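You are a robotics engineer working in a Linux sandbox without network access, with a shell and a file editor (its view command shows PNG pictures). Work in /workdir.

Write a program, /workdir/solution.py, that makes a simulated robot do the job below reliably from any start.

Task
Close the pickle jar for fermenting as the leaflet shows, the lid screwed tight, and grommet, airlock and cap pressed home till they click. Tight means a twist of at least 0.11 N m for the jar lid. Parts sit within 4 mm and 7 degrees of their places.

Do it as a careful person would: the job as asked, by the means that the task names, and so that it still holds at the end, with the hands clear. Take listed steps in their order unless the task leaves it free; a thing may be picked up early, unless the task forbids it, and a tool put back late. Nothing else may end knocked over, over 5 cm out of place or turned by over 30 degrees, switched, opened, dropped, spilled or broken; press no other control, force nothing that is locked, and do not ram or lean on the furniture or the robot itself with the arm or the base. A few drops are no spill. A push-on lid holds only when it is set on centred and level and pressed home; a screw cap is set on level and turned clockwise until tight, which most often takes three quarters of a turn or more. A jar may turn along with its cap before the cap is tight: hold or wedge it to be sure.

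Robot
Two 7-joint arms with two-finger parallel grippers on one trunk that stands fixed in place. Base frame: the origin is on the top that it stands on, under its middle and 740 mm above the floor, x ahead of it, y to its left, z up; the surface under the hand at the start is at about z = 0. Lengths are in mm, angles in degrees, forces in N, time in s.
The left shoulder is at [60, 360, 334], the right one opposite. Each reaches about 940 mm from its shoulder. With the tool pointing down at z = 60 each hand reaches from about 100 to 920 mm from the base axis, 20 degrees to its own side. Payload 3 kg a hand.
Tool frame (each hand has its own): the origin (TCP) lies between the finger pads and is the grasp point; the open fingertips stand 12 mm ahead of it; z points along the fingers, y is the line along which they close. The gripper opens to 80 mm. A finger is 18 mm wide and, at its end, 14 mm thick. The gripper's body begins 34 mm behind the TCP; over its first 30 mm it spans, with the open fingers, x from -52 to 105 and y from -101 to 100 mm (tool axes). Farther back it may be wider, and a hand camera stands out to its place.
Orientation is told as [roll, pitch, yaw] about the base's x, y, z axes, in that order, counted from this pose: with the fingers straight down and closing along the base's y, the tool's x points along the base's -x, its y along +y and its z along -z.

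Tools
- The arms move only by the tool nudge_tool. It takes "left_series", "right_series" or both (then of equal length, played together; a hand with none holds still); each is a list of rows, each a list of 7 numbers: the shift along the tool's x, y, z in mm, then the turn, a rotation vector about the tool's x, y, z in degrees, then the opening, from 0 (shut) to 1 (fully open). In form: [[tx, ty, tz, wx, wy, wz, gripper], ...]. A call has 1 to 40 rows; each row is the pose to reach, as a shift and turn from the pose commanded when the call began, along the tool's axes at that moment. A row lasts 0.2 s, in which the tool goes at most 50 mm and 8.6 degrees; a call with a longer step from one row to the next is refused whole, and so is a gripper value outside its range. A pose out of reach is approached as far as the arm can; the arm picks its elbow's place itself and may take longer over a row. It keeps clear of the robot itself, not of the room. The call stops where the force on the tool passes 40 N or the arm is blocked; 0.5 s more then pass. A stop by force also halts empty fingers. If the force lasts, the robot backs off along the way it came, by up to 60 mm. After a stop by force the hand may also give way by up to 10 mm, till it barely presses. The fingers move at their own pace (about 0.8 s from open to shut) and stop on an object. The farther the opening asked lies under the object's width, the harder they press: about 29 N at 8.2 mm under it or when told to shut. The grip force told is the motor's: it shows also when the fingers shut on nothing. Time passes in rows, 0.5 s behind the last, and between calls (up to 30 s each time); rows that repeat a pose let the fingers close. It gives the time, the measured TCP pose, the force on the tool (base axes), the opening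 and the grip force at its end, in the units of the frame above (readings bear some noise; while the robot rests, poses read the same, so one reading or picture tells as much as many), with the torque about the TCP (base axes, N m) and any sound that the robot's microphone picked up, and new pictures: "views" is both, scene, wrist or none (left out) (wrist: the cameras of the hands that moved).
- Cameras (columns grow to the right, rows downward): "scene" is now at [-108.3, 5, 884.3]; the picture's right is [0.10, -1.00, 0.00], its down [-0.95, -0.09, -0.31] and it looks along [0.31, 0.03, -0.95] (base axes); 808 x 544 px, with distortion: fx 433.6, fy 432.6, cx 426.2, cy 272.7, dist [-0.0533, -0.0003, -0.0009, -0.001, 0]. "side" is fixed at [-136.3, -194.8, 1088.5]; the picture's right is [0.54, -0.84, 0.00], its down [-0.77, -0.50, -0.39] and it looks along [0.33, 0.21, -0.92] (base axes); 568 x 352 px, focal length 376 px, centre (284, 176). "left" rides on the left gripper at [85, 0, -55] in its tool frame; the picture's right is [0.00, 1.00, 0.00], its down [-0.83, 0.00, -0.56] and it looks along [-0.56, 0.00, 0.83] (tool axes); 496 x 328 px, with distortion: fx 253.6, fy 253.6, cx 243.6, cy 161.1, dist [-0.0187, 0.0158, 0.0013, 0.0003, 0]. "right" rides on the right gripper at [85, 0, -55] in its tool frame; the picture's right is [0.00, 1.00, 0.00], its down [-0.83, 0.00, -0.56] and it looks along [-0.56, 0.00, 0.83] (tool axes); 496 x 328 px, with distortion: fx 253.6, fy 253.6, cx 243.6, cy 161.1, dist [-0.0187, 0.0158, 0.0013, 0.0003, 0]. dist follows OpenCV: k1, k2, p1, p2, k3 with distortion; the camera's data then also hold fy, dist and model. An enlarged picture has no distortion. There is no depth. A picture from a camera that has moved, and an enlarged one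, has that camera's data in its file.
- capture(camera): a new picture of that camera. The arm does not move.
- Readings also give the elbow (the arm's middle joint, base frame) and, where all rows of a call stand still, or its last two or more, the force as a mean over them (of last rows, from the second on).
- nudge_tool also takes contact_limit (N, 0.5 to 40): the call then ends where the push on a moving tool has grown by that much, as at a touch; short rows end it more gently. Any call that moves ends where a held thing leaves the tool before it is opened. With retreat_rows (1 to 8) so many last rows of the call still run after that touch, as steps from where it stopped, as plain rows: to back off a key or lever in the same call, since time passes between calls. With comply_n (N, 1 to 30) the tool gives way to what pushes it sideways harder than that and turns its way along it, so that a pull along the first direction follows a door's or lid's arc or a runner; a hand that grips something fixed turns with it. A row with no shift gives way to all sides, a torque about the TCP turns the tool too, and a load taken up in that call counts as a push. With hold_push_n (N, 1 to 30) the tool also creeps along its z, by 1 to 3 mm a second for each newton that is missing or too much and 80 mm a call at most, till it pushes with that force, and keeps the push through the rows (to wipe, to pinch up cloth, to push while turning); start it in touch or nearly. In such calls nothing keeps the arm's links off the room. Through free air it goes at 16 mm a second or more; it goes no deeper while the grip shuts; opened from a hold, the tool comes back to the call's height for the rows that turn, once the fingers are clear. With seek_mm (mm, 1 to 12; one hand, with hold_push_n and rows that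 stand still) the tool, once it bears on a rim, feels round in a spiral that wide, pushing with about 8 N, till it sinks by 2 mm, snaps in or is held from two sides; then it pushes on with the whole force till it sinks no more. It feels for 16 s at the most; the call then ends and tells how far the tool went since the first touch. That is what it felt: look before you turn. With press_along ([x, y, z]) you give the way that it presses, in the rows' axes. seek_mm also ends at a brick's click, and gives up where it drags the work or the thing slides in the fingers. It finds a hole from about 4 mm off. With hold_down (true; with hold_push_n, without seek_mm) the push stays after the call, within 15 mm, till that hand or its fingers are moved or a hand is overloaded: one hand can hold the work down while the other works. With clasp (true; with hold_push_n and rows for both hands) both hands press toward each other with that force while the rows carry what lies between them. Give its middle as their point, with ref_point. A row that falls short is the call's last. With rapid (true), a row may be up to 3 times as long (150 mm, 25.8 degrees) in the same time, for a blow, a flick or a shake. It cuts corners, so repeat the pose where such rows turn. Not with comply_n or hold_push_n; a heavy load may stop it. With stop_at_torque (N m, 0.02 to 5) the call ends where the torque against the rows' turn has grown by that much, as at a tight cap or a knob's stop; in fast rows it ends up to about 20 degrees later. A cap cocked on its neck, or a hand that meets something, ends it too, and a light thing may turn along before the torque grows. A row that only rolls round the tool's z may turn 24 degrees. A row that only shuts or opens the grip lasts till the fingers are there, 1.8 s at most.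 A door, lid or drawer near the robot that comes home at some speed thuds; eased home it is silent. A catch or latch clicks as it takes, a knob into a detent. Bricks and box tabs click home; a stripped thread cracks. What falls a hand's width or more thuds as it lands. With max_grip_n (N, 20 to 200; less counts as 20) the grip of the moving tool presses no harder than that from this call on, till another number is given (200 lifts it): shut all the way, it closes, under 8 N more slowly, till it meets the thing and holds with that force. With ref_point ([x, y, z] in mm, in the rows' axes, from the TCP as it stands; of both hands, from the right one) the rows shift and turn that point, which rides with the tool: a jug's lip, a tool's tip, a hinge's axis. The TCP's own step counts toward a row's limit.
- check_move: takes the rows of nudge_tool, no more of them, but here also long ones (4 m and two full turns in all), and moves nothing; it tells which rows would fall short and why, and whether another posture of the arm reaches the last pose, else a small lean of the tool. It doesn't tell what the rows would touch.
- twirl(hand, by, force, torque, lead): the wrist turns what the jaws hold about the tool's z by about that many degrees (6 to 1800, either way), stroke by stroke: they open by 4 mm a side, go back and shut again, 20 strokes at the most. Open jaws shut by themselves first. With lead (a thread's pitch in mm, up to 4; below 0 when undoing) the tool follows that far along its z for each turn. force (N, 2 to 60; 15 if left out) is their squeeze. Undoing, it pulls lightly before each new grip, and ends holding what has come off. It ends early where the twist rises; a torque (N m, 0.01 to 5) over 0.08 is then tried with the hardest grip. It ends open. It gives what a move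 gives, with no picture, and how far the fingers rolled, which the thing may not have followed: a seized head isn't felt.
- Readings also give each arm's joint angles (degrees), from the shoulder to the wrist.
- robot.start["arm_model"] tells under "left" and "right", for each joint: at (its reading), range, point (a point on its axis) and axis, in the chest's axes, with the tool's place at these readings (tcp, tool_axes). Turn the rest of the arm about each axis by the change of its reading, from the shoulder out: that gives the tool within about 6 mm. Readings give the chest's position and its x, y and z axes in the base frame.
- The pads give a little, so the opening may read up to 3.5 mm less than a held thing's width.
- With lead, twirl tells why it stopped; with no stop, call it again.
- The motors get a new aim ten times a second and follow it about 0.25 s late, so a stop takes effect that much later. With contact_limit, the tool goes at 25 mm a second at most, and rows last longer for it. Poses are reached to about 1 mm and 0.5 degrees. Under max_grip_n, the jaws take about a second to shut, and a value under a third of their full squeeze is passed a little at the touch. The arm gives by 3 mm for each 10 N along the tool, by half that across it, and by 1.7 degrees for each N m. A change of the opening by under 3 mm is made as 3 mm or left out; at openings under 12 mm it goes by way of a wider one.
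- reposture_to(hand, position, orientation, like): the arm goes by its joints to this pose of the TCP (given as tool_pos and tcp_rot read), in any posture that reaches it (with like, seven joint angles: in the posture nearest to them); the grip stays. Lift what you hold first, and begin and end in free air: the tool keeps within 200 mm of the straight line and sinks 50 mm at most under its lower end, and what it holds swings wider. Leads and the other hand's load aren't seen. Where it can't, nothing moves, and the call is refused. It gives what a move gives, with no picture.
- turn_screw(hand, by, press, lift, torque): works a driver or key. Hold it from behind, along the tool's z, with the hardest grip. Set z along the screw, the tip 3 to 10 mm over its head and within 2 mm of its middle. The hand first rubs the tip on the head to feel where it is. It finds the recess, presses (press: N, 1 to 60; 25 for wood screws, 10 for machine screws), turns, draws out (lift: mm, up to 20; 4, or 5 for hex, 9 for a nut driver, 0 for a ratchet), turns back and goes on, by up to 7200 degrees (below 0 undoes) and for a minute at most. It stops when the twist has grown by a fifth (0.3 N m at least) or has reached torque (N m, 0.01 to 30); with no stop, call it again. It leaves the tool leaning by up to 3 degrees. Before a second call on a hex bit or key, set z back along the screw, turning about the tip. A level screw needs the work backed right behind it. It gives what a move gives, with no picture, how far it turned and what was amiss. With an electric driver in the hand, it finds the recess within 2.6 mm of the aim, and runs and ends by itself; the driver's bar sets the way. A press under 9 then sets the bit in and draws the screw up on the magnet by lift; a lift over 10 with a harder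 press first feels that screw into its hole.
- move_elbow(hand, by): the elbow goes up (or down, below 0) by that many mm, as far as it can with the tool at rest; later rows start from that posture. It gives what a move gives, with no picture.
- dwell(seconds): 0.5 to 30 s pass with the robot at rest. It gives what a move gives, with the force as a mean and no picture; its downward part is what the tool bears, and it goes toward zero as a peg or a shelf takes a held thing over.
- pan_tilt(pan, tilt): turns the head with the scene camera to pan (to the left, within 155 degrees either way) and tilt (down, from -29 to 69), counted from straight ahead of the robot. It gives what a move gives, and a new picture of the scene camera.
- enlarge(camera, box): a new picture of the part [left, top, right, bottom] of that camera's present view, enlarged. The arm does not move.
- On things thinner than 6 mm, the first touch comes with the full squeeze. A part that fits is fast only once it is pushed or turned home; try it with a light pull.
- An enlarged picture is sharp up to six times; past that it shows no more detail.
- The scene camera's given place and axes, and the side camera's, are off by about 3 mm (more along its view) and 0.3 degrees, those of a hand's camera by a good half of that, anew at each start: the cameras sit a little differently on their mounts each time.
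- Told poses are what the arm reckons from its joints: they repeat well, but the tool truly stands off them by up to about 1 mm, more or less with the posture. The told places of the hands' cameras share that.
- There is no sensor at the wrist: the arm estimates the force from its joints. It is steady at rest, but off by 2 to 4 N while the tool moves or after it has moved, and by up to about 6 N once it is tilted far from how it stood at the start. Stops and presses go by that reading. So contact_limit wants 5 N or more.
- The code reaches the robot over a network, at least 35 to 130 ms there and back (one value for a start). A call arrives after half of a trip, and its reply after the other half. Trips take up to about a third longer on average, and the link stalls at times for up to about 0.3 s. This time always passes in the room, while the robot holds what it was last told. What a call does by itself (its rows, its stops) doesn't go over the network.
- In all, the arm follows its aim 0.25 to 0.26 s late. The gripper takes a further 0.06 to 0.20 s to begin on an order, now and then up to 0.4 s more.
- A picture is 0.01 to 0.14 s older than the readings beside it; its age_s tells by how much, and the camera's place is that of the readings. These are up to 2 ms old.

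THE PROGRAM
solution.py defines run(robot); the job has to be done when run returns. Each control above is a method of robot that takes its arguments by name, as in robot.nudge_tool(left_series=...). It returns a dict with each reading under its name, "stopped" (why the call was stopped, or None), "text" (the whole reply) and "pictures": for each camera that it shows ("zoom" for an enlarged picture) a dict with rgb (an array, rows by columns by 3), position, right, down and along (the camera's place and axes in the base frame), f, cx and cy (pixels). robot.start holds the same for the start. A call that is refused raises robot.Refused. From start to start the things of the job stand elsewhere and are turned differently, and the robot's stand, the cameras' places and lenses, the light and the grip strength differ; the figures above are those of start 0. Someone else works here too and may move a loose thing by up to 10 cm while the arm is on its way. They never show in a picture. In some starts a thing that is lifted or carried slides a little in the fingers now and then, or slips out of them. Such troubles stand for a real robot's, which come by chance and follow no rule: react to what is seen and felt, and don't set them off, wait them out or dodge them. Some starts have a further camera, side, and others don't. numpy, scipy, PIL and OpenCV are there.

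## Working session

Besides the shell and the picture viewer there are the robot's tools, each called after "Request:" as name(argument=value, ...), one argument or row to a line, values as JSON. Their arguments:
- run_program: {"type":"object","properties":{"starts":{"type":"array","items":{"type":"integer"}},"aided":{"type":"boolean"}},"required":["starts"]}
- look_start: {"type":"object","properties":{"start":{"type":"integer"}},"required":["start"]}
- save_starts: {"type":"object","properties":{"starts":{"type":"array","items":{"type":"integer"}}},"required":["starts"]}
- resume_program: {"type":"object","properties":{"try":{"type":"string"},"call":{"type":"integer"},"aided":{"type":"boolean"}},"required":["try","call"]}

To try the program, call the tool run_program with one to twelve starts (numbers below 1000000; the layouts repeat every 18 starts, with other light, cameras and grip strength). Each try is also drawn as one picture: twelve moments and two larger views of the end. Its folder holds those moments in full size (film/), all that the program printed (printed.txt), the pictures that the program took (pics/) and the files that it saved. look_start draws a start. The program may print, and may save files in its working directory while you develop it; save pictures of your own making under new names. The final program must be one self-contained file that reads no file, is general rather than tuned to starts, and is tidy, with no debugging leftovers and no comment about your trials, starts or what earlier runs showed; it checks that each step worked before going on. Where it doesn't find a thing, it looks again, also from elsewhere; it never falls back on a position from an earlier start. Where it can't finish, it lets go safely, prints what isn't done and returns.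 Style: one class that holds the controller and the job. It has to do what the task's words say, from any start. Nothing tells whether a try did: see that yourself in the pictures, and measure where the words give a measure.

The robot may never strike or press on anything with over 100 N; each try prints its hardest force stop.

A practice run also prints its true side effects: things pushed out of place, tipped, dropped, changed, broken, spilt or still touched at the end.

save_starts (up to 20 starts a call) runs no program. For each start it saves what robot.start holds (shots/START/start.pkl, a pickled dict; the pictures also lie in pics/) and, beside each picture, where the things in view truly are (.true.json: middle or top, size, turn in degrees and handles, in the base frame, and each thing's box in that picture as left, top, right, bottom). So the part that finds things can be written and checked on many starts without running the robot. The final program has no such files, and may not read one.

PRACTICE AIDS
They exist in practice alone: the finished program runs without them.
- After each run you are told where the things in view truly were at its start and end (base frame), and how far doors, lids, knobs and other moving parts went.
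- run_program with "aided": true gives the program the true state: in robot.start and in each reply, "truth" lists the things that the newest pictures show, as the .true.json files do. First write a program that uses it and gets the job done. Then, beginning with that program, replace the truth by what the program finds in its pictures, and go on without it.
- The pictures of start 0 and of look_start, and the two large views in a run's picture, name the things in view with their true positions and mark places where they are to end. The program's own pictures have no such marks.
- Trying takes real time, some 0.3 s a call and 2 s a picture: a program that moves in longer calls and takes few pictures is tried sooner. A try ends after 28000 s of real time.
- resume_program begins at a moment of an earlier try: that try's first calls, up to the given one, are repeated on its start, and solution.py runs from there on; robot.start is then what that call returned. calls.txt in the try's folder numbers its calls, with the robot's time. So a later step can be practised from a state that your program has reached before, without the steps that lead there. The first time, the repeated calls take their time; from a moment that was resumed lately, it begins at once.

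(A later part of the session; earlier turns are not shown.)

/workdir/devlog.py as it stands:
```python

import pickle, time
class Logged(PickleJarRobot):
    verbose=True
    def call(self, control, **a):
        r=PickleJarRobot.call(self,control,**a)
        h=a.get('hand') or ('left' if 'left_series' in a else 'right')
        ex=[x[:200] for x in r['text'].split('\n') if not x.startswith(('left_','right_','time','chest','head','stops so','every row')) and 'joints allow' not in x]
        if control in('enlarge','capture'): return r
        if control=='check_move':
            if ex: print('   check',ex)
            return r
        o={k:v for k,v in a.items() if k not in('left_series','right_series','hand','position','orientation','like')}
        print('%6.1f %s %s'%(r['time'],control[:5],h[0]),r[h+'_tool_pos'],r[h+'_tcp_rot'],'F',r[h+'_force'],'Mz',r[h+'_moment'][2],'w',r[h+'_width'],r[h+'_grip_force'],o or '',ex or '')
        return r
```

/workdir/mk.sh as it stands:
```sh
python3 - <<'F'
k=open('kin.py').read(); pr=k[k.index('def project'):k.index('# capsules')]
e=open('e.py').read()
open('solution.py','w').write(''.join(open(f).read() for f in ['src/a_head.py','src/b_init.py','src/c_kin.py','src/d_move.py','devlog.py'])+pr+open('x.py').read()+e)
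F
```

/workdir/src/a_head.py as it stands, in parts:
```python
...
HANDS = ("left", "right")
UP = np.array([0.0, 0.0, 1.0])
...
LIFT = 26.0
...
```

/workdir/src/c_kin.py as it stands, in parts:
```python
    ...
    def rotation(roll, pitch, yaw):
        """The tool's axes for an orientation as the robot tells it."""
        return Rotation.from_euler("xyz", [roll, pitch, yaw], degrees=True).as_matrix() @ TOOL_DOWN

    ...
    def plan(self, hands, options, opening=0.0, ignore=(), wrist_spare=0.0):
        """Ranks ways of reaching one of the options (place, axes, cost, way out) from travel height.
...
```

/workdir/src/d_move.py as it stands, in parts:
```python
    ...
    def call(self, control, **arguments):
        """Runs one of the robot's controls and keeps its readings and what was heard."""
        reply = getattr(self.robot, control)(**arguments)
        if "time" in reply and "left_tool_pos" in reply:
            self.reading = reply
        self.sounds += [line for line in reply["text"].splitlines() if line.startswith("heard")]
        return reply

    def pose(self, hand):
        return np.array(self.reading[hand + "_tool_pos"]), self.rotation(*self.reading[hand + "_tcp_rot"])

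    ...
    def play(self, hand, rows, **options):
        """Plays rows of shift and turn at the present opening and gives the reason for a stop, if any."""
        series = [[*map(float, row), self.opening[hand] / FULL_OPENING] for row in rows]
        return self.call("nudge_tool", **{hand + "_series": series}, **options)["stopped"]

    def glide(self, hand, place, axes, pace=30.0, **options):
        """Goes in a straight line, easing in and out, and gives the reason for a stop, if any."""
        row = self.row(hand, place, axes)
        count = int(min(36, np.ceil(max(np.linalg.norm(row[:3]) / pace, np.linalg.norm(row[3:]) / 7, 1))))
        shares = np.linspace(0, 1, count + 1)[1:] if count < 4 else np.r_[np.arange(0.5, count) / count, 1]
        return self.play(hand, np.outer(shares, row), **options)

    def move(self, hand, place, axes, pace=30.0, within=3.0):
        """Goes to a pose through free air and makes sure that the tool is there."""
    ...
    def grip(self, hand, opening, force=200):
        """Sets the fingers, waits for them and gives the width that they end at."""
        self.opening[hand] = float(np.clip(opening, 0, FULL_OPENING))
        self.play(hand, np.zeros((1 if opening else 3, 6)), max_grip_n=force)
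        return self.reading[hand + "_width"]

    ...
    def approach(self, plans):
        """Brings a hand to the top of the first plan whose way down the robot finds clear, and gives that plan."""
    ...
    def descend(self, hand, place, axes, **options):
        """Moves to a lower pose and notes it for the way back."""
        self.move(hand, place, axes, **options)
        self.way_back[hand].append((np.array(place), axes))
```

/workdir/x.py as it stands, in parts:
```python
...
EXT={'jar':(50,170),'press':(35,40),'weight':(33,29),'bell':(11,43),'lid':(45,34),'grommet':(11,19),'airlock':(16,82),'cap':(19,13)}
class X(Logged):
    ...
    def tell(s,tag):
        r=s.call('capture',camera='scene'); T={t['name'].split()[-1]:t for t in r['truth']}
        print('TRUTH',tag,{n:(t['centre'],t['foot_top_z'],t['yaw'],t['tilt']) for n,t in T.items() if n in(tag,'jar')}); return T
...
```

```bash
cd /workdir && cut -c1-230 runs/010_start17/printed.txt | sed -n 12,85p
```

```text
  21.5 nudge r [108.9, 137.1, 56.6] [0.1, 0.1, 170.0] F [-0.1, -1.5, -1.8] Mz -0.12 w 41.1 38.5  
  24.1 nudge r [110.2, 135.8, 400.0] [0.0, 0.0, 170.1] F [1.2, -0.2, -1.2] Mz -0.08 w 41.1 38.1  
  28.5 repos r [177.9, 1.0, 399.7] [0.0, -0.2, 105.3] F [1.3, -1.0, -1.0] Mz -0.1 w 41.1 38.8  
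  30.7 nudge r [178.3, 0.3, 203.3] [0.1, -0.1, 104.7] F [-1.1, -0.4, -1.7] Mz -0.07 w 41.1 39.3  
  31.4 nudge r [177.5, 1.2, 203.2] [-0.2, 0.3, 104.7] F [-0.7, -0.3, -1.9] Mz -0.15 w 41.1 39.0  
  32.2 nudge r [178.4, 0.8, 202.9] [0.1, -0.1, 105.3] F [0.2, 0.9, -2.8] Mz -0.11 w 41.1 38.7  
  34.1 nudge r [178.2, 1.0, 193.5] [-0.1, 0.0, 105.2] F [-0.6, -0.1, 0.5] Mz -0.03 w 41.1 38.6 {'contact_limit': 6} ["stopped in row 7 (right hand): the force on the tool changed by as much as was asked; the commanded pose now lie
TRUTH lid {'jar': ([178.0, 1.0, 85.0], [0.0, 170.0], -100.0, 0), 'lid': ([178.0, 1.0, 180.0], [163.0, 197.0], -134.0, 0)}
  35.5 nudge r [178.2, 1.0, 193.5] [-0.1, 0.0, 105.2] F [-0.2, -0.3, 0.5] Mz -0.04 w 54.1 0.0 {'max_grip_n': 200} 
  36.7 nudge r [178.2, 1.0, 193.3] [0.0, 0.0, 165.5] F [0.8, 0.2, -1.3] Mz -0.09 w 54.1 0.0  
  38.2 nudge r [178.0, 1.1, 193.3] [0.0, 0.0, 165.0] F [0.7, 0.4, -0.6] Mz -0.03 w 41.2 38.7 {'max_grip_n': 200} 
  45.2 nudge r [178.5, 1.1, 191.9] [-0.2, 0.0, 45.2] F [-1.8, -3.9, 13.5] Mz 0.07 w 41.2 38.4 {'hold_push_n': 15, 'stop_at_torque': 0.3} 
TRUTH lid {'jar': ([178.0, 1.0, 85.0], [0.0, 170.0], -100.0, 0), 'lid': ([178.0, 1.0, 179.0], [162.0, 196.0], 106.0, 0)}
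  46.6 nudge r [178.5, 1.1, 191.9] [-0.1, 0.0, 45.2] F [0.4, 1.3, 0.1] Mz 0.04 w 54.1 0.0 {'max_grip_n': 200} 
  48.2 nudge r [177.6, 1.5, 191.1] [-0.1, -0.2, 165.9] F [-5.1, -2.9, 12.5] Mz 0.07 w 54.1 0.0  
  49.5 nudge r [178.2, 1.9, 191.9] [0.1, -0.1, 165.6] F [-3.0, 0.4, 12.7] Mz 0.17 w 40.6 38.6 {'max_grip_n': 200} 
  54.9 nudge r [178.6, 1.5, 190.3] [0.3, -0.2, 45.5] F [-1.4, -3.1, 14.1] Mz 0.12 w 40.6 38.9 {'hold_push_n': 15, 'stop_at_torque': 0.3} 
TRUTH lid {'jar': ([178.0, 1.0, 85.0], [0.0, 170.0], -100.0, 0), 'lid': ([178.0, 1.0, 179.0], [162.0, 196.0], 97.0, 0)}
  56.3 nudge r [178.5, 1.5, 190.2] [0.3, -0.1, 45.7] F [-1.3, 0.5, -1.3] Mz 0.12 w 53.7 0.0 {'max_grip_n': 200} 
  57.8 nudge r [178.0, 1.7, 191.1] [-0.1, 0.0, 165.6] F [-3.4, -1.8, 13.6] Mz 0.03 w 53.5 0.0  
  59.4 nudge r [178.2, 1.6, 191.3] [-0.1, 0.0, 165.1] F [-1.0, -2.9, 16.7] Mz -0.02 w 41.1 38.8 {'max_grip_n': 200} 
  65.1 nudge r [178.3, 1.7, 190.0] [0.0, -0.1, 45.2] F [0.7, -3.1, 14.3] Mz 0.0 w 41.1 39.6 {'hold_push_n': 15, 'stop_at_torque': 0.3} 
TRUTH lid {'jar': ([178.0, 1.0, 85.0], [0.0, 170.0], -100.0, 0), 'lid': ([178.0, 1.0, 179.0], [162.0, 196.0], 95.0, 0)}
  66.6 nudge r [178.3, 1.7, 190.1] [0.0, -0.1, 45.2] F [0.3, 0.2, -0.3] Mz -0.04 w 54.1 0.1 {'max_grip_n': 200} 
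  68.1 nudge r [178.0, 1.7, 191.2] [0.0, 0.2, 165.5] F [-0.4, -4.6, 17.4] Mz 0.13 w 54.1 0.1  
  69.7 nudge r [178.2, 1.8, 191.3] [-0.1, 0.1, 165.2] F [-1.9, -6.2, 20.1] Mz -0.02 w 41.1 39.3 {'max_grip_n': 200} 
  76.2 nudge r [178.6, 1.9, 190.0] [0.0, -0.1, 45.4] F [-0.5, -2.5, 15.4] Mz -0.02 w 41.1 38.8 {'hold_push_n': 15, 'stop_at_torque': 0.3} 
TRUTH lid {'jar': ([178.0, 2.0, 85.0], [0.0, 170.0], -100.0, 0), 'lid': ([178.0, 2.0, 179.0], [162.0, 196.0], 96.0, 0)}
  77.6 nudge r [178.6, 1.9, 190.0] [0.0, -0.1, 45.4] F [0.0, 0.5, 0.3] Mz -0.06 w 54.1 0.1 {'max_grip_n': 200} 
  79.2 nudge r [178.0, 1.9, 191.3] [-0.1, 0.0, 165.3] F [-5.2, -0.5, 17.5] Mz 0.13 w 54.1 0.0  
  80.7 nudge r [178.4, 1.8, 191.4] [-0.1, 0.0, 164.9] F [-1.2, -5.0, 17.1] Mz 0.05 w 41.2 39.1 {'max_grip_n': 200} 
  86.5 nudge r [178.4, 1.5, 190.1] [0.0, -0.1, 45.2] F [-1.2, -3.5, 15.7] Mz -0.01 w 41.2 39.0 {'hold_push_n': 15, 'stop_at_torque': 0.3} 
TRUTH lid {'jar': ([178.0, 1.0, 85.0], [0.0, 170.0], -100.0, 0), 'lid': ([178.0, 1.0, 179.0], [162.0, 196.0], 94.0, 0)}
  87.9 nudge r [178.4, 1.5, 190.2] [0.0, -0.1, 45.2] F [-0.1, -0.6, 0.5] Mz -0.02 w 54.3 0.0 {'max_grip_n': 200} 
  89.5 nudge r [178.4, 1.9, 191.2] [-0.1, 0.2, 165.3] F [-0.4, -5.3, 17.1] Mz -0.06 w 53.9 0.0  
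  91.0 nudge r [178.2, 1.6, 191.6] [-0.3, 0.1, 165.3] F [-2.6, -8.3, 19.1] Mz -0.15 w 41.4 39.2 {'max_grip_n': 200} 
  99.6 nudge r [178.5, 1.7, 190.0] [-0.4, -0.2, 45.3] F [-0.3, -1.7, 13.9] Mz 0.04 w 41.4 39.1 {'hold_push_n': 15, 'stop_at_torque': 0.3} 
TRUTH lid {'jar': ([178.0, 1.0, 85.0], [0.0, 170.0], -100.0, 0), 'lid': ([178.0, 1.0, 179.0], [162.0, 196.0], 89.0, 0)}
 101.0 nudge r [178.4, 1.6, 190.1] [-0.4, -0.1, 45.3] F [-0.4, -0.3, -1.5] Mz 0.09 w 54.3 0.0 {'max_grip_n': 200} 
 102.5 nudge r [177.1, 1.4, 191.2] [-0.1, -0.1, 165.5] F [-5.3, -6.7, 18.5] Mz 0.08 w 54.3 0.0  
 103.9 nudge r [177.5, 1.7, 191.3] [-0.1, 0.0, 165.1] F [-6.2, -5.5, 18.5] Mz -0.01 w 41.9 39.2 {'max_grip_n': 200} 
 109.2 nudge r [178.7, 1.9, 189.7] [0.0, -0.1, 45.4] F [-1.5, -4.5, 15.4] Mz 0.23 w 41.9 39.1 {'hold_push_n': 15, 'stop_at_torque': 0.3} 
TRUTH lid {'jar': ([178.0, 1.0, 85.0], [0.0, 170.0], -100.0, 0), 'lid': ([178.0, 1.0, 179.0], [162.0, 196.0], 88.0, 0)}
 110.7 nudge r [178.7, 1.8, 189.8] [0.0, -0.1, 45.4] F [-1.0, -1.4, 0.3] Mz 0.17 w 53.9 0.0 {'max_grip_n': 200} 
 112.2 nudge r [177.4, 1.5, 191.2] [-0.1, -0.1, 165.3] F [-5.2, -6.6, 18.4] Mz 0.05 w 53.9 0.4  
 113.8 dwell r [177.4, 1.5, 191.2] [-0.1, -0.1, 165.1] F [-5.6, -5.9, 17.7] Mz 0.05 w 53.9 0.5 {'seconds': 1} 
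 114.5 nudge r [177.4, 1.5, 191.2] [-0.1, -0.1, 165.1] F [-5.6, -6.0, 17.9] Mz 0.05 w 53.9 0.1 {'max_grip_n': 200} 
 115.3 nudge r [177.7, 1.5, 191.4] [0.0, -0.1, -174.8] F [-5.7, -5.0, 17.8] Mz -0.07 w 53.9 0.0  
 116.3 dwell r [177.7, 1.5, 191.4] [-0.1, 0.0, -174.8] F [-5.8, -4.5, 17.6] Mz -0.04 w 53.9 0.3 {'seconds': 0.5} 
 117.9 nudge r [178.7, 1.9, 191.6] [-0.1, 0.2, -174.7] F [-1.3, -5.9, 22.4] Mz -0.08 w 41.9 39.0 {'max_grip_n': 200} 
 120.0 nudge r [178.7, 2.0, 191.6] [-0.1, 0.3, -174.7] F [-3.1, -8.8, 27.7] Mz -0.03 w 41.9 39.1 {'hold_push_n': 25} 
 121.2 nudge r [178.2, 2.3, 191.5] [-0.1, 0.2, -176.2] F [0.5, -1.1, -0.3] Mz 0.03 w 41.9 39.5 {'hold_push_n': 25, 'stop_at_torque': 0.2} ['stopped in row 3 (right hand): the torque grew by the amount asked; the commanded pose is 
TRUTH lid {'jar': ([178.0, 2.0, 85.0], [0.0, 170.0], -101.0, 0), 'lid': ([178.0, 2.0, 180.0], [163.0, 197.0], -134.0, 0)}
 122.2 nudge r [178.3, 2.3, 191.5] [-0.1, 0.2, -176.2] F [0.8, -1.1, 0.1] Mz 0.03 w 53.9 0.0 {'max_grip_n': 200} 
 122.9 nudge r [178.1, 2.4, 191.5] [-0.1, 0.3, -155.8] F [0.4, 0.7, -0.7] Mz 0.02 w 53.9 0.1  
 124.0 dwell r [178.3, 2.4, 191.5] [-0.1, 0.2, -156.2] F [0.3, 0.6, -0.8] Mz 0.03 w 53.9 0.2 {'seconds': 0.5} 
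 125.3 nudge r [178.2, 2.4, 191.6] [-0.1, 0.3, -156.2] F [0.3, 0.7, -0.8] Mz 0.02 w 41.2 39.0 {'max_grip_n': 200} 
 127.5 nudge r [178.6, 2.7, 191.5] [-0.1, 0.4, -156.2] F [-3.0, -7.4, 23.8] Mz 0.12 w 41.2 39.3 {'hold_push_n': 25} 
 132.0 nudge r [177.6, 5.0, 191.3] [-0.1, 0.6, -171.6] F [-7.3, -2.1, 24.8] Mz 0.16 w 41.2 39.0 {'hold_push_n': 25, 'stop_at_torque': 0.3} 
TRUTH lid {'jar': ([176.0, 5.0, 85.0], [0.0, 170.0], -106.0, 0), 'lid': ([177.0, 5.0, 180.0], [163.0, 197.0], -149.0, 0)}
 133.6 nudge r [177.5, 4.7, 191.4] [0.0, 0.5, -171.7] F [-0.2, 0.0, -0.6] Mz -0.06 w 54.3 0.1 {'max_grip_n': 200} 
 134.3 nudge r [177.8, 4.9, 191.2] [-0.1, 0.4, -152.2] F [-6.1, -0.6, 22.4] Mz -0.11 w 54.3 0.1  
 135.4 dwell r [177.8, 4.9, 191.2] [-0.1, 0.4, -152.1] F [-5.3, -0.6, 22.6] Mz 0.06 w 54.3 0.3 {'seconds': 0.5} 
 136.9 nudge r [177.9, 5.3, 191.3] [-0.2, 0.5, -151.8] F [-2.3, 2.1, 23.9] Mz 0.05 w 41.2 39.2 {'max_grip_n': 200} 
 139.1 nudge r [177.9, 5.3, 191.4] [-0.3, 0.6, -151.8] F [-1.5, 4.7, 21.3] Mz 0.08 w 41.2 39.3 {'hold_push_n': 25} 
 144.0 nudge r [178.1, 5.5, 191.3] [-0.2, 0.5, -167.9] F [-3.2, 1.9, 24.5] Mz -0.13 w 41.2 39.0 {'hold_push_n': 25, 'stop_at_torque': 0.4} 
TRUTH lid {'jar': ([177.0, 5.0, 85.0], [0.0, 170.0], -107.0, 0), 'lid': ([177.0, 5.0, 180.0], [163.0, 197.0], -145.0, 0)}
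 145.5 nudge r [178.2, 6.0, 191.4] [-0.1, 0.5, -168.0] F [-1.0, 0.7, -0.4] Mz -0.18 w 60.1 0.1 {'max_grip_n': 200} 
 148.8 nudge r [178.1, -3.0, 191.8] [0.0, 0.0, 104.8] F [-0.5, 0.7, -1.2] Mz 0.25 w 60.1 0.0  
Traceback (most recent call last):
```

```bash
cd /workdir
cat > e.py <<'E'
def run(robot):
    j=X(robot); T={t['name'].split()[-1]:t for t in robot.start['truth']}
    import json
    if 'lid' not in T or 'jar' not in T: T.update(j.tell('lid'))
    j.things={n:(np.array([*t['centre'][:2],t['foot_top_z'][0]]),UP) for n,t in T.items() if n in EXT}
    j.leaflet=(*T['leaflet']['centre'][:2],T['leaflet']['yaw']); J=j.things['jar'][0]
    n='lid'; p=np.array([*T[n]['centre'][:2],32])
    pl=j.approach(j.plan(HANDS,[(p,j.rotation(0,0,y),0,70*UP) for y in range(-180,180,10)],65,(n,))); h,R=pl['hand'],pl['axes']
    j.grip(h,65); j.descend(h,p+LIFT*UP,R,within=.6); j.move(h,p,R,pace=10); j.grip(h,0); j.move(h,p+LIFT*UP,R,pace=8); del j.things[n]
    p=J+UP*203; pl=j.approach(j.plan([h],[(p,j.rotation(0,0,y),0,80*UP) for y in range(-180,180,15)],0,('jar',),85)); R=pl['axes']
    j.descend(h,p,R,within=.6)
    j.glide(h,p-UP*20,R,pace=2,contact_limit=6); j.tell(n)
    def back(a,up):
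        n=int(np.ceil(abs(a)/22)); w=j.reading[h+'_width']/80; o=54/80
        rows=[[0,0,-up,0,0,0,0]]*2+[[0,0,-up,0,0,0,o]]*2+[[0,0,-up,0,0,-a*(k+1)/n,o] for k in range(n)]
        j.call('nudge_tool',**{h+'_series':rows}); j.opening[h]=54
    def roll(a,step,lead=0,**o):
        n=int(np.ceil(abs(a)/step)); return j.play(h,[[0,0,0,0,0,0]]*lead+[[0,0,0,0,0,a*(k+1)/n] for k in range(n)],**o)
    back(75,0); push=20
    for s in range(6):
        j.grip(h,0); j.play(h,np.zeros((5,6)),hold_push_n=push); a0=j.reading[h+'_tcp_rot'][2]; st=roll(150,5,0,hold_push_n=push,stop_at_torque=.3); j.tell('lid')
        if st: break
        back(150,.3*push)
    j.call('dwell',seconds=1)
    for t in (.3,.45):
        back(20,0 if st else .3*push); j.grip(h,0); j.play(h,np.zeros((8,6)),hold_push_n=push); st=roll(20,1,hold_push_n=push,stop_at_torque=t); j.tell('lid')
    back(1,0 if st else .3*push); j.move(h,j.pose(h)[0]+UP*50,j.pose(h)[1])
E
sh mk.sh
```

```text
(no output)
```

Request:
run_program(
  starts=[0,3],
  aided=true,
)

```text
start 0: the program crashed; ended at 0 s after 0 calls; force stops 0; side effects: none; picture: runs/011_start0/film.png
truly, at the start (base frame, mm): pickle jar middle [163.0, -6.0, 85.0], turned -72.0 degrees; pickle press middle [198.0, 158.0, 20.0], turned -67.0 degrees; stoneware weight middle [103.0, -149.0, 15.0], turned -62.0 degrees; airlock bell middle [226.0, 256.0, 22.0], turned -84.0 degrees; jar lid middle [82.0, 215.0, 17.0], turned -102.0 degrees; rubber grommet middle [239.0, -144.0, 29.0], turned -74.0 degrees; airlock middle [256.0, -204.0, 49.0], turned -74.0 degrees; dust cap middle [-1.0, -196.0, 7.0], turned -63.0 degrees; leaflet middle [444.0, 295.0, 133.0], turned -97.0 degrees; parts block middle [248.0, -175.0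, 14.0], turned -74.0 degrees
truly, at the end (base frame, mm): pickle jar middle [163.0, -6.0, 85.0], turned -72.0 degrees; pickle press middle [198.0, 158.0, 20.0], turned -67.0 degrees; stoneware weight middle [103.0, -149.0, 15.0], turned -62.0 degrees; airlock bell middle [226.0, 256.0, 22.0], turned -84.0 degrees; jar lid middle [82.0, 215.0, 17.0], turned -102.0 degrees; rubber grommet middle [239.0, -144.0, 29.0], turned -74.0 degrees; airlock middle [256.0, -204.0, 49.0], turned -74.0 degrees; dust cap middle [-1.0, -196.0, 7.0], turned -63.0 degrees; leaflet middle [444.0, 295.0, 133.0], turned -97.0 degrees; parts block middle [248.0, -175.0, 14.0], turned -74.0 degrees
Traceback (most recent call last):
  File "solution.py", line 399, in run
    pl=j.approach(j.plan(HANDS,[(p,j.rotation(0,0,y),0,70*UP) for y in range(-180,180,10)],65,(n,))); h,R=pl['hand'],pl['axes']
                                                                                                          ~~^^^^^^^^
TypeError: 'NoneType' object is not subscriptable

start 3: the program crashed; ended at 23 s after 14 calls; force stops 0; side effects: none; picture: runs/011_start3/film.png
truly, at the start (base frame, mm): pickle jar middle [140.0, 48.0, 85.0], turned -72.0 degrees; pickle press middle [248.0, 177.0, 20.0], turned -100.0 degrees; stoneware weight middle [185.0, -183.0, 15.0], turned -102.0 degrees; airlock bell middle [256.0, 333.0, 22.0], turned -62.0 degrees; jar lid middle [13.0, 197.0, 17.0], turned -108.0 degrees; rubber grommet middle [282.0, -107.0, 29.0], turned -67.0 degrees; airlock middle [307.0, -164.0, 49.0], turned -67.0 degrees; dust cap middle [58.0, -163.0, 7.0], turned -64.0 degrees; parts block middle [295.0, -137.0, 14.0], turned -67.0 degrees; leaflet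 middle [424.0, 283.0, 133.0], turned -92.0 degrees
truly, at the end (base frame, mm): pickle jar middle [140.0, 48.0, 85.0], turned -72.0 degrees; pickle press middle [248.0, 177.0, 20.0], turned -100.0 degrees; stoneware weight middle [185.0, -183.0, 15.0], turned -102.0 degrees; airlock bell middle [256.0, 333.0, 22.0], turned -62.0 degrees; jar lid middle [-1.0, 194.0, 17.0], turned -100.0 degrees; rubber grommet middle [282.0, -107.0, 29.0], turned -67.0 degrees; airlock middle [307.0, -164.0, 49.0], turned -67.0 degrees; dust cap middle [58.0, -163.0, 7.0], turned -64.0 degrees; leaflet middle [424.0, 283.0, 133.0], turned -92.0 degrees
   2.0 nudge r [498.5, -206.4, 400.2] [0.0, 0.0, -0.1] F [-1.1, -0.2, -0.1] Mz 0.05 w 80.0 0.0  
   2.8 nudge l [610.3, 146.3, 400.3] [0.0, 0.0, 0.0] F [0.2, -0.7, -1.5] Mz -0.15 w 80.0 0.2  
   6.9 repos l [-57.9, 683.3, 763.4] [0.0, -0.1, 110.1] F [1.0, 0.0, -0.7] Mz -0.19 w 80.0 0.0  
  10.2 repos r [13.3, 196.8, 399.8] [0.1, -0.2, 100.2] F [-0.4, -0.5, -0.1] Mz 0.08 w 80.0 0.0  
  11.2 nudge r [13.0, 196.9, 400.1] [0.1, -0.2, 100.1] F [-0.9, -0.8, 0.5] Mz 0.09 w 65.0 0.0 {'max_grip_n': 200} 
  14.3 nudge r [13.8, 195.4, 57.5] [0.1, 0.2, 100.1] F [-1.2, -1.3, 0.3] Mz 0.25 w 65.0 0.0  
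  15.1 nudge r [13.0, 197.7, 58.0] [-0.2, -0.1, 99.7] F [-1.7, -1.0, -0.5] Mz 0.28 w 65.0 0.0  
  15.9 nudge r [13.1, 196.0, 57.9] [-0.1, -0.1, 100.3] F [-1.3, -1.0, 0.1] Mz 0.26 w 65.0 0.0  
  17.0 nudge r [12.2, 197.8, 32.4] [-0.1, 0.0, 99.8] F [-1.0, -1.1, -0.3] Mz 0.34 w 65.0 0.0  
  18.6 nudge r [12.8, 197.8, 32.5] [0.2, 0.2, 99.8] F [-1.0, -1.4, 0.0] Mz 0.19 w 40.7 32.8 {'max_grip_n': 200} 
  20.2 nudge r [13.1, 196.4, 58.3] [0.0, 0.0, 100.0] F [-0.4, -1.4, -0.2] Mz 0.09 w 40.7 32.6  
  21.9 nudge r [13.5, 197.5, 57.7] [0.0, 0.0, 100.0] F [-0.2, -1.1, -0.1] Mz 0.07 w 40.7 32.9  
  23.3 nudge r [12.4, 196.7, 195.8] [-0.1, -0.2, 100.1] F [-0.4, -0.7, 0.3] Mz 0.05 w 0.0 24.5  ['stopped in row 5 (right hand): the held thing left the tool; the commanded pose is now the measured one']
Traceback (most recent call last):
  File "solution.py", line 401, in run
    p=J+UP*203; pl=j.approach(j.plan([h],[(p,j.rotation(0,0,y),0,80*UP) for y in range(-180,180,15)],0,('jar',),85)); R=pl['axes']
                   ~~~~~~~~~~^^^^^^^^^^^^^^^^^^^^^^^^^^^^^^^^^^^^^^^^^^^^^^^^^^^^^^^^^^^^^^^^^^^^^^^^^^^^^^^^^^^^^^^
  File "solution.py", line 335, in approach
    self.rise(hand)
    ~~~~~~~~~^^^^^^
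  File "solution.py", line 315, in rise
    self.move(hand, place, axes, pace=40, within=8)
    ~~~~~~~~~^^^^^^^^^^^^^^^^^^^^^^^^^^^^^^^^^^^^^^
  File "solution.py", line 287, in move
    raise Trouble(f"the {hand} hand did not get where it should: {stopped or 'out of reach'}")
<run_path>.Trouble: the right hand did not get where it should: stopped in row 5 (right hand): the held thing left the tool; the commanded pose is now the measured one
```

```bash
cd /workdir; for r in runs/011* runs/012*; do echo $r; cut -c1-260 $r/printed.txt | sed -n '/contact_limit/,$p'; done
```

```text
runs/011_start0
runs/011_start3
runs/012*cut: 'runs/012*/printed.txt': No such file or directory
```

Request:
run_program(
  starts=[2,4],
  aided=true,
)

```text
start 2: the program crashed; ended at 0 s after 0 calls; force stops 0; side effects: none; picture: runs/012_start2/film.png
truly, at the start (base frame, mm): pickle jar middle [173.0, 55.0, 85.0], turned -116.0 degrees; pickle press middle [230.0, 177.0, 20.0], turned -90.0 degrees; stoneware weight middle [138.0, -184.0, 15.0], turned -95.0 degrees; airlock bell middle [166.0, 321.0, 22.0], turned -81.0 degrees; jar lid middle [24.0, 122.0, 17.0], turned -64.0 degrees; rubber grommet middle [342.0, -94.0, 29.0], turned -62.0 degrees; airlock middle [371.0, -149.0, 49.0], turned -62.0 degrees; dust cap middle [-5.0, -168.0, 7.0], turned -54.0 degrees; leaflet middle [432.0, 312.0, 133.0], turned -100.0 degrees
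truly, at the end (base frame, mm): pickle jar middle [173.0, 55.0, 85.0], turned -116.0 degrees; pickle press middle [230.0, 177.0, 20.0], turned -90.0 degrees; stoneware weight middle [138.0, -184.0, 15.0], turned -95.0 degrees; airlock bell middle [166.0, 321.0, 22.0], turned -81.0 degrees; jar lid middle [24.0, 122.0, 17.0], turned -64.0 degrees; rubber grommet middle [342.0, -94.0, 29.0], turned -62.0 degrees; airlock middle [371.0, -149.0, 49.0], turned -62.0 degrees; dust cap middle [-5.0, -168.0, 7.0], turned -54.0 degrees; leaflet middle [432.0, 312.0, 133.0], turned -100.0 degrees
Traceback (most recent call last):
  File "solution.py", line 399, in run
    pl=j.approach(j.plan(HANDS,[(p,j.rotation(0,0,y),0,70*UP) for y in range(-180,180,10)],65,(n,))); h,R=pl['hand'],pl['axes']
                                                                                                          ~~^^^^^^^^
TypeError: 'NoneType' object is not subscriptable

start 4: the program ran to its end; ended at 143 s after 66 calls; force stops 0; side effects: none; picture: runs/012_start4/film.png
truly, at the start (base frame, mm): pickle jar middle [190.0, -10.0, 85.0], turned -107.0 degrees; pickle press middle [307.0, 155.0, 20.0], turned -114.0 degrees; stoneware weight middle [140.0, -182.0, 15.0], turned -111.0 degrees; airlock bell middle [44.0, 239.0, 22.0], turned -106.0 degrees; jar lid middle [75.0, 144.0, 17.0], turned -110.0 degrees; rubber grommet middle [268.0, -192.0, 29.0], turned -94.0 degrees; airlock middle [263.0, -254.0, 49.0], turned -94.0 degrees; dust cap middle [152.0, -273.0, 7.0], turned -68.0 degrees; parts block middle [265.0, -224.0, 14.0], turned -94.0 degrees; leaflet middle [514.0, 272.0, 133.0], turned -90.0 degrees
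truly, at the end (base frame, mm): pickle jar middle [189.0, -10.0, 85.0], turned -110.0 degrees; pickle press middle [307.0, 155.0, 20.0], turned -114.0 degrees; stoneware weight middle [140.0, -182.0, 15.0], turned -111.0 degrees; airlock bell middle [44.0, 239.0, 22.0], turned -106.0 degrees; jar lid middle [189.0, -10.0, 176.0], turned -166.0 degrees; rubber grommet middle [268.0, -192.0, 29.0], turned -94.0 degrees; airlock middle [263.0, -254.0, 49.0], turned -94.0 degrees; dust cap middle [152.0, -273.0, 7.0], turned -68.0 degrees; parts block middle [265.0, -224.0, 14.0], turned -94.0 degrees
.2, -8.3, 20.6] Mz -0.08 w 42.0 47.0 {'hold_push_n': 20} 
 102.7 nudge r [189.3, -9.8, 186.3] [-0.1, 0.0, 30.6] F [-6.1, -4.8, 20.7] Mz -0.05 w 42.0 47.6 {'hold_push_n': 20, 'stop_at_torque': 0.3} 
TRUTH lid {'jar': ([190.0, -10.0, 85.0], [0.0, 171.0], -109.0, 0), 'lid': ([190.0, -9.0, 175.0], [158.0, 193.0], 94.0, 0)}
 105.8 nudge r [190.3, -9.6, 187.8] [0.0, 0.1, -179.5] F [0.4, 3.3, 5.6] Mz 0.14 w 53.6 0.0  
 107.4 nudge r [191.0, -10.1, 187.8] [0.0, 0.1, -179.9] F [1.5, -0.2, 6.5] Mz 0.09 w 42.0 47.1 {'max_grip_n': 200} 
 109.0 nudge r [191.0, -10.1, 187.8] [0.0, 0.1, -179.9] F [-0.5, -5.1, 19.6] Mz 0.09 w 42.0 47.1 {'hold_push_n': 20} 
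 115.5 nudge r [188.8, -9.9, 186.5] [-0.1, 0.0, 30.4] F [-6.5, -5.3, 20.8] Mz -0.02 w 42.0 47.2 {'hold_push_n': 20, 'stop_at_torque': 0.3} 
TRUTH lid {'jar': ([190.0, -9.0, 85.0], [0.0, 171.0], -110.0, 0), 'lid': ([190.0, -9.0, 175.0], [158.0, 193.0], 93.0, 0)}
 118.6 nudge r [190.6, -9.1, 187.5] [0.0, 0.0, -179.3] F [-2.0, 3.5, 4.7] Mz -0.11 w 53.8 0.0  
 120.2 dwell r [190.6, -9.1, 187.5] [0.0, 0.0, -179.4] F [-1.7, 3.7, 4.8] Mz -0.08 w 53.8 0.2 {'seconds': 1} 
 122.2 nudge r [190.3, -10.2, 191.8] [-0.1, 0.1, -159.6] F [0.5, 0.7, 0.7] Mz -0.03 w 53.8 0.0  
 123.5 nudge r [190.3, -9.7, 191.8] [0.0, 0.1, -159.8] F [0.2, 0.4, 0.7] Mz -0.01 w 41.0 46.8 {'max_grip_n': 200} 
 125.7 nudge r [190.3, -9.7, 191.8] [0.0, 0.1, -159.8] F [-2.7, -7.6, 22.0] Mz 0.0 w 41.0 47.2 {'hold_push_n': 20} 
 130.3 nudge r [190.5, -10.1, 191.5] [0.1, 0.1, -180.0] F [-3.4, -8.2, 21.5] Mz -0.08 w 41.0 47.4 {'hold_push_n': 20, 'stop_at_torque': 0.3} 
TRUTH lid {'jar': ([189.0, -10.0, 85.0], [0.0, 170.0], -110.0, 0), 'lid': ([189.0, -10.0, 176.0], [159.0, 193.0], -146.0, 0)}
 132.2 nudge r [190.5, -10.3, 189.4] [0.0, 0.1, -159.8] F [1.3, 1.5, 0.3] Mz 0.06 w 54.0 0.0  
 133.7 nudge r [190.3, -9.9, 189.3] [0.1, 0.2, -160.0] F [1.6, 1.3, 0.1] Mz 0.05 w 41.2 46.3 {'max_grip_n': 200} 
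 135.9 nudge r [190.3, -9.9, 189.3] [0.1, 0.2, -160.0] F [-1.0, -5.7, 18.9] Mz 0.05 w 41.2 47.5 {'hold_push_n': 20} 
 140.5 nudge r [190.4, -10.3, 189.1] [0.1, 0.2, -179.7] F [-1.2, -7.5, 19.3] Mz -0.09 w 41.2 47.2 {'hold_push_n': 20, 'stop_at_torque': 0.45} 
TRUTH lid {'jar': ([189.0, -10.0, 85.0], [0.0, 170.0], -110.0, 0), 'lid': ([189.0, -10.0, 176.0], [159.0, 193.0], -166.0, 0)}
 142.3 nudge r [190.5, -10.4, 187.7] [0.1, 0.2, -179.2] F [0.6, 0.5, 0.0] Mz -0.07 w 54.2 0.1  
 143.3 nudge r [190.0, -10.9, 238.3] [0.1, 0.2, -179.2] F [0.4, 0.2, 0.7] Mz -0.03 w 54.2 0.0
```

```bash
cd /workdir; for r in runs/012*; do echo $r; cut -c1-260 $r/printed.txt | sed -n '/contact_limit/,$p'; done
```

```text
runs/012_start2
runs/012_start4
  35.7 nudge r [189.9, -10.8, 195.1] [-0.1, -0.4, 104.7] F [-2.6, -2.0, 1.1] Mz 0.07 w 40.6 46.3 {'contact_limit': 6} ["stopped in row 6 (right hand): the force on the tool changed by as much as was asked; the commanded pose now lies on the row's line, as far 
TRUTH lid {'jar': ([190.0, -10.0, 85.0], [0.0, 170.0], -107.0, 0), 'lid': ([190.0, -10.0, 180.0], [163.0, 197.0], -154.0, 0)}
  38.1 nudge r [190.2, -9.8, 195.3] [-0.4, 0.3, -179.8] F [1.4, 1.0, 0.3] Mz -0.05 w 54.5 0.1  
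  39.5 nudge r [190.2, -10.4, 195.1] [-0.4, 0.3, -179.9] F [0.9, -0.3, 0.7] Mz -0.06 w 40.6 47.0 {'max_grip_n': 200} 
  41.1 nudge r [190.4, -9.7, 195.4] [-0.3, 0.3, -179.9] F [-1.3, -7.1, 21.6] Mz -0.06 w 40.6 46.6 {'hold_push_n': 20} 
  49.5 nudge r [189.5, -9.9, 193.2] [-0.2, -0.5, 30.1] F [-5.7, -4.1, 18.4] Mz 0.0 w 40.4 46.9 {'hold_push_n': 20, 'stop_at_torque': 0.3} 
TRUTH lid {'jar': ([190.0, -10.0, 85.0], [0.0, 170.0], -108.0, 0), 'lid': ([190.0, -10.0, 178.0], [161.0, 196.0], 56.0, 0)}
  52.5 nudge r [190.2, -10.3, 192.4] [0.2, 0.1, -179.5] F [-1.2, 0.0, 0.5] Mz 0.01 w 54.4 0.1  
  54.1 nudge r [190.3, -9.9, 192.6] [0.2, 0.1, -179.9] F [-1.1, 2.0, 0.3] Mz 0.05 w 40.7 47.3 {'max_grip_n': 200} 
  55.7 nudge r [190.3, -9.9, 192.5] [0.1, 0.1, -179.9] F [-3.6, -6.2, 19.5] Mz 0.07 w 40.7 46.7 {'hold_push_n': 20} 
  62.2 nudge r [190.0, -9.1, 190.5] [0.2, -0.4, 30.2] F [-4.7, -6.6, 21.2] Mz 0.09 w 40.6 45.3 {'hold_push_n': 20, 'stop_at_torque': 0.3} 
TRUTH lid {'jar': ([190.0, -9.0, 85.0], [0.0, 171.0], -108.0, 0), 'lid': ([190.0, -9.0, 177.0], [160.0, 194.0], -96.0, 0)}
  65.5 nudge r [190.3, -9.8, 189.0] [0.0, 0.0, -179.6] F [0.3, 1.5, 0.4] Mz -0.01 w 53.5 0.1  
  66.9 nudge r [190.3, -9.6, 189.0] [0.1, 0.0, -179.8] F [0.7, 1.8, 0.8] Mz 0.01 w 41.0 46.9 {'max_grip_n': 200} 
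  68.5 nudge r [190.4, -9.5, 189.0] [0.1, 0.0, -179.7] F [-2.0, -5.6, 19.5] Mz 0.01 w 41.0 46.6 {'hold_push_n': 20} 
  75.1 nudge r [189.5, -9.6, 187.1] [0.1, -0.3, 30.1] F [-5.9, -4.8, 20.2] Mz 0.07 w 40.9 46.8 {'hold_push_n': 20, 'stop_at_torque': 0.3} 
TRUTH lid {'jar': ([190.0, -9.0, 85.0], [0.0, 171.0], -109.0, 0), 'lid': ([190.0, -9.0, 175.0], [158.0, 193.0], 114.0, 0)}
  78.3 nudge r [190.2, -8.8, 187.7] [0.0, -0.1, -179.4] F [-0.6, 1.6, 5.0] Mz -0.02 w 53.8 0.1  
  79.7 nudge r [191.2, -9.6, 187.9] [-0.1, -0.1, -179.8] F [3.8, -0.1, 4.9] Mz 0.04 w 41.2 47.2 {'max_grip_n': 200} 
  81.3 nudge r [191.2, -9.5, 187.9] [-0.1, 0.0, -179.9] F [1.7, -6.1, 21.0] Mz 0.03 w 41.2 47.2 {'hold_push_n': 20} 
  88.0 nudge r [189.2, -9.7, 186.6] [-0.1, 0.1, 30.7] F [-7.0, -4.5, 18.4] Mz -0.15 w 41.2 47.1 {'hold_push_n': 20, 'stop_at_torque': 0.3} 
TRUTH lid {'jar': ([190.0, -9.0, 85.0], [0.0, 171.0], -109.0, 0), 'lid': ([191.0, -9.0, 175.0], [158.0, 193.0], 105.0, 0)}
  91.0 nudge r [190.1, -9.3, 187.7] [0.0, 0.0, -179.2] F [1.7, 2.7, 2.8] Mz -0.1 w 53.9 0.0  
  92.6 nudge r [190.4, -10.0, 187.9] [0.0, 0.0, -179.6] F [0.5, -2.3, 4.5] Mz -0.08 w 42.0 47.3 {'max_grip_n': 200} 
  94.2 nudge r [190.4, -10.0, 187.9] [0.0, 0.0, -179.6] F [-1.2, -8.3, 20.6] Mz -0.08 w 42.0 47.0 {'hold_push_n': 20} 
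 102.7 nudge r [189.3, -9.8, 186.3] [-0.1, 0.0, 30.6] F [-6.1, -4.8, 20.7] Mz -0.05 w 42.0 47.6 {'hold_push_n': 20, 'stop_at_torque': 0.3} 
TRUTH lid {'jar': ([190.0, -10.0, 85.0], [0.0, 171.0], -109.0, 0), 'lid': ([190.0, -9.0, 175.0], [158.0, 193.0], 94.0, 0)}
 105.8 nudge r [190.3, -9.6, 187.8] [0.0, 0.1, -179.5] F [0.4, 3.3, 5.6] Mz 0.14 w 53.6 0.0  
 107.4 nudge r [191.0, -10.1, 187.8] [0.0, 0.1, -179.9] F [1.5, -0.2, 6.5] Mz 0.09 w 42.0 47.1 {'max_grip_n': 200} 
 109.0 nudge r [191.0, -10.1, 187.8] [0.0, 0.1, -179.9] F [-0.5, -5.1, 19.6] Mz 0.09 w 42.0 47.1 {'hold_push_n': 20} 
 115.5 nudge r [188.8, -9.9, 186.5] [-0.1, 0.0, 30.4] F [-6.5, -5.3, 20.8] Mz -0.02 w 42.0 47.2 {'hold_push_n': 20, 'stop_at_torque': 0.3} 
TRUTH lid {'jar': ([190.0, -9.0, 85.0], [0.0, 171.0], -110.0, 0), 'lid': ([190.0, -9.0, 175.0], [158.0, 193.0], 93.0, 0)}
 118.6 nudge r [190.6, -9.1, 187.5] [0.0, 0.0, -179.3] F [-2.0, 3.5, 4.7] Mz -0.11 w 53.8 0.0  
 120.2 dwell r [190.6, -9.1, 187.5] [0.0, 0.0, -179.4] F [-1.7, 3.7, 4.8] Mz -0.08 w 53.8 0.2 {'seconds': 1} 
 122.2 nudge r [190.3, -10.2, 191.8] [-0.1, 0.1, -159.6] F [0.5, 0.7, 0.7] Mz -0.03 w 53.8 0.0  
 123.5 nudge r [190.3, -9.7, 191.8] [0.0, 0.1, -159.8] F [0.2, 0.4, 0.7] Mz -0.01 w 41.0 46.8 {'max_grip_n': 200} 
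 125.7 nudge r [190.3, -9.7, 191.8] [0.0, 0.1, -159.8] F [-2.7, -7.6, 22.0] Mz 0.0 w 41.0 47.2 {'hold_push_n': 20} 
 130.3 nudge r [190.5, -10.1, 191.5] [0.1, 0.1, -180.0] F [-3.4, -8.2, 21.5] Mz -0.08 w 41.0 47.4 {'hold_push_n': 20, 'stop_at_torque': 0.3} 
TRUTH lid {'jar': ([189.0, -10.0, 85.0], [0.0, 170.0], -110.0, 0), 'lid': ([189.0, -10.0, 176.0], [159.0, 193.0], -146.0, 0)}
 132.2 nudge r [190.5, -10.3, 189.4] [0.0, 0.1, -159.8] F [1.3, 1.5, 0.3] Mz 0.06 w 54.0 0.0  
 133.7 nudge r [190.3, -9.9, 189.3] [0.1, 0.2, -160.0] F [1.6, 1.3, 0.1] Mz 0.05 w 41.2 46.3 {'max_grip_n': 200} 
 135.9 nudge r [190.3, -9.9, 189.3] [0.1, 0.2, -160.0] F [-1.0, -5.7, 18.9] Mz 0.05 w 41.2 47.5 {'hold_push_n': 20} 
 140.5 nudge r [190.4, -10.3, 189.1] [0.1, 0.2, -179.7] F [-1.2, -7.5, 19.3] Mz -0.09 w 41.2 47.2 {'hold_push_n': 20, 'stop_at_torque': 0.45} 
TRUTH lid {'jar': ([189.0, -10.0, 85.0], [0.0, 170.0], -110.0, 0), 'lid': ([189.0, -10.0, 176.0], [159.0, 193.0], -166.0, 0)}
 142.3 nudge r [190.5, -10.4, 187.7] [0.1, 0.2, -179.2] F [0.6, 0.5, 0.0] Mz -0.07 w 54.2 0.1  
 143.3 nudge r [190.0, -10.9, 238.3] [0.1, 0.2, -179.2] F [0.4, 0.2, 0.7] Mz -0.03 w 54.2 0.0  
```

```bash
cd /workdir && python3 - <<'E'
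s=open('e.py').read()
a=s.index('    def back(')
s=s[:a]+'''    top=j.pose(h)[0]; R0=R@Rotation.from_euler('z',-75,degrees=True).as_matrix()
    def back(a,z):
        F=max(0,j.reading[h+'_force'][2]); j.grip(h,54); n=int(np.ceil(abs(a)/22)); up=.4*F+3
        j.play(h,[[0,0,-up,0,0,0]]*2+[[0,0,-up,0,0,-a*(k+1)/n] for k in range(n)])
        j.glide(h,np.r_[top[:2],z],j.pose(h)[1])
    def roll(a,step,lead=0,**o):
        n=int(np.ceil(abs(a)/step)); return j.play(h,[[0,0,0,0,0,0]]*lead+[[0,0,0,0,0,a*(k+1)/n] for k in range(n)],**o)
    back(75,top[2]); push=18
    for s in range(5):
        j.grip(h,0); st=roll(150,4.3,5,hold_push_n=push,stop_at_torque=.3); j.tell('lid')
        if st: break
        back(150,max(190,top[2]-1.6*(s+1)))
    j.call('dwell',seconds=1)
    for t in (.3,.45):
        back(20,190); j.grip(h,0); j.play(h,np.zeros((8,6)),hold_push_n=push); st=roll(12,.7,hold_push_n=push,stop_at_torque=t); j.tell('lid')
    back(1,230)
'''
open('e.py','w').write(s)
E
sh mk.sh
```

```text
(no output)
```

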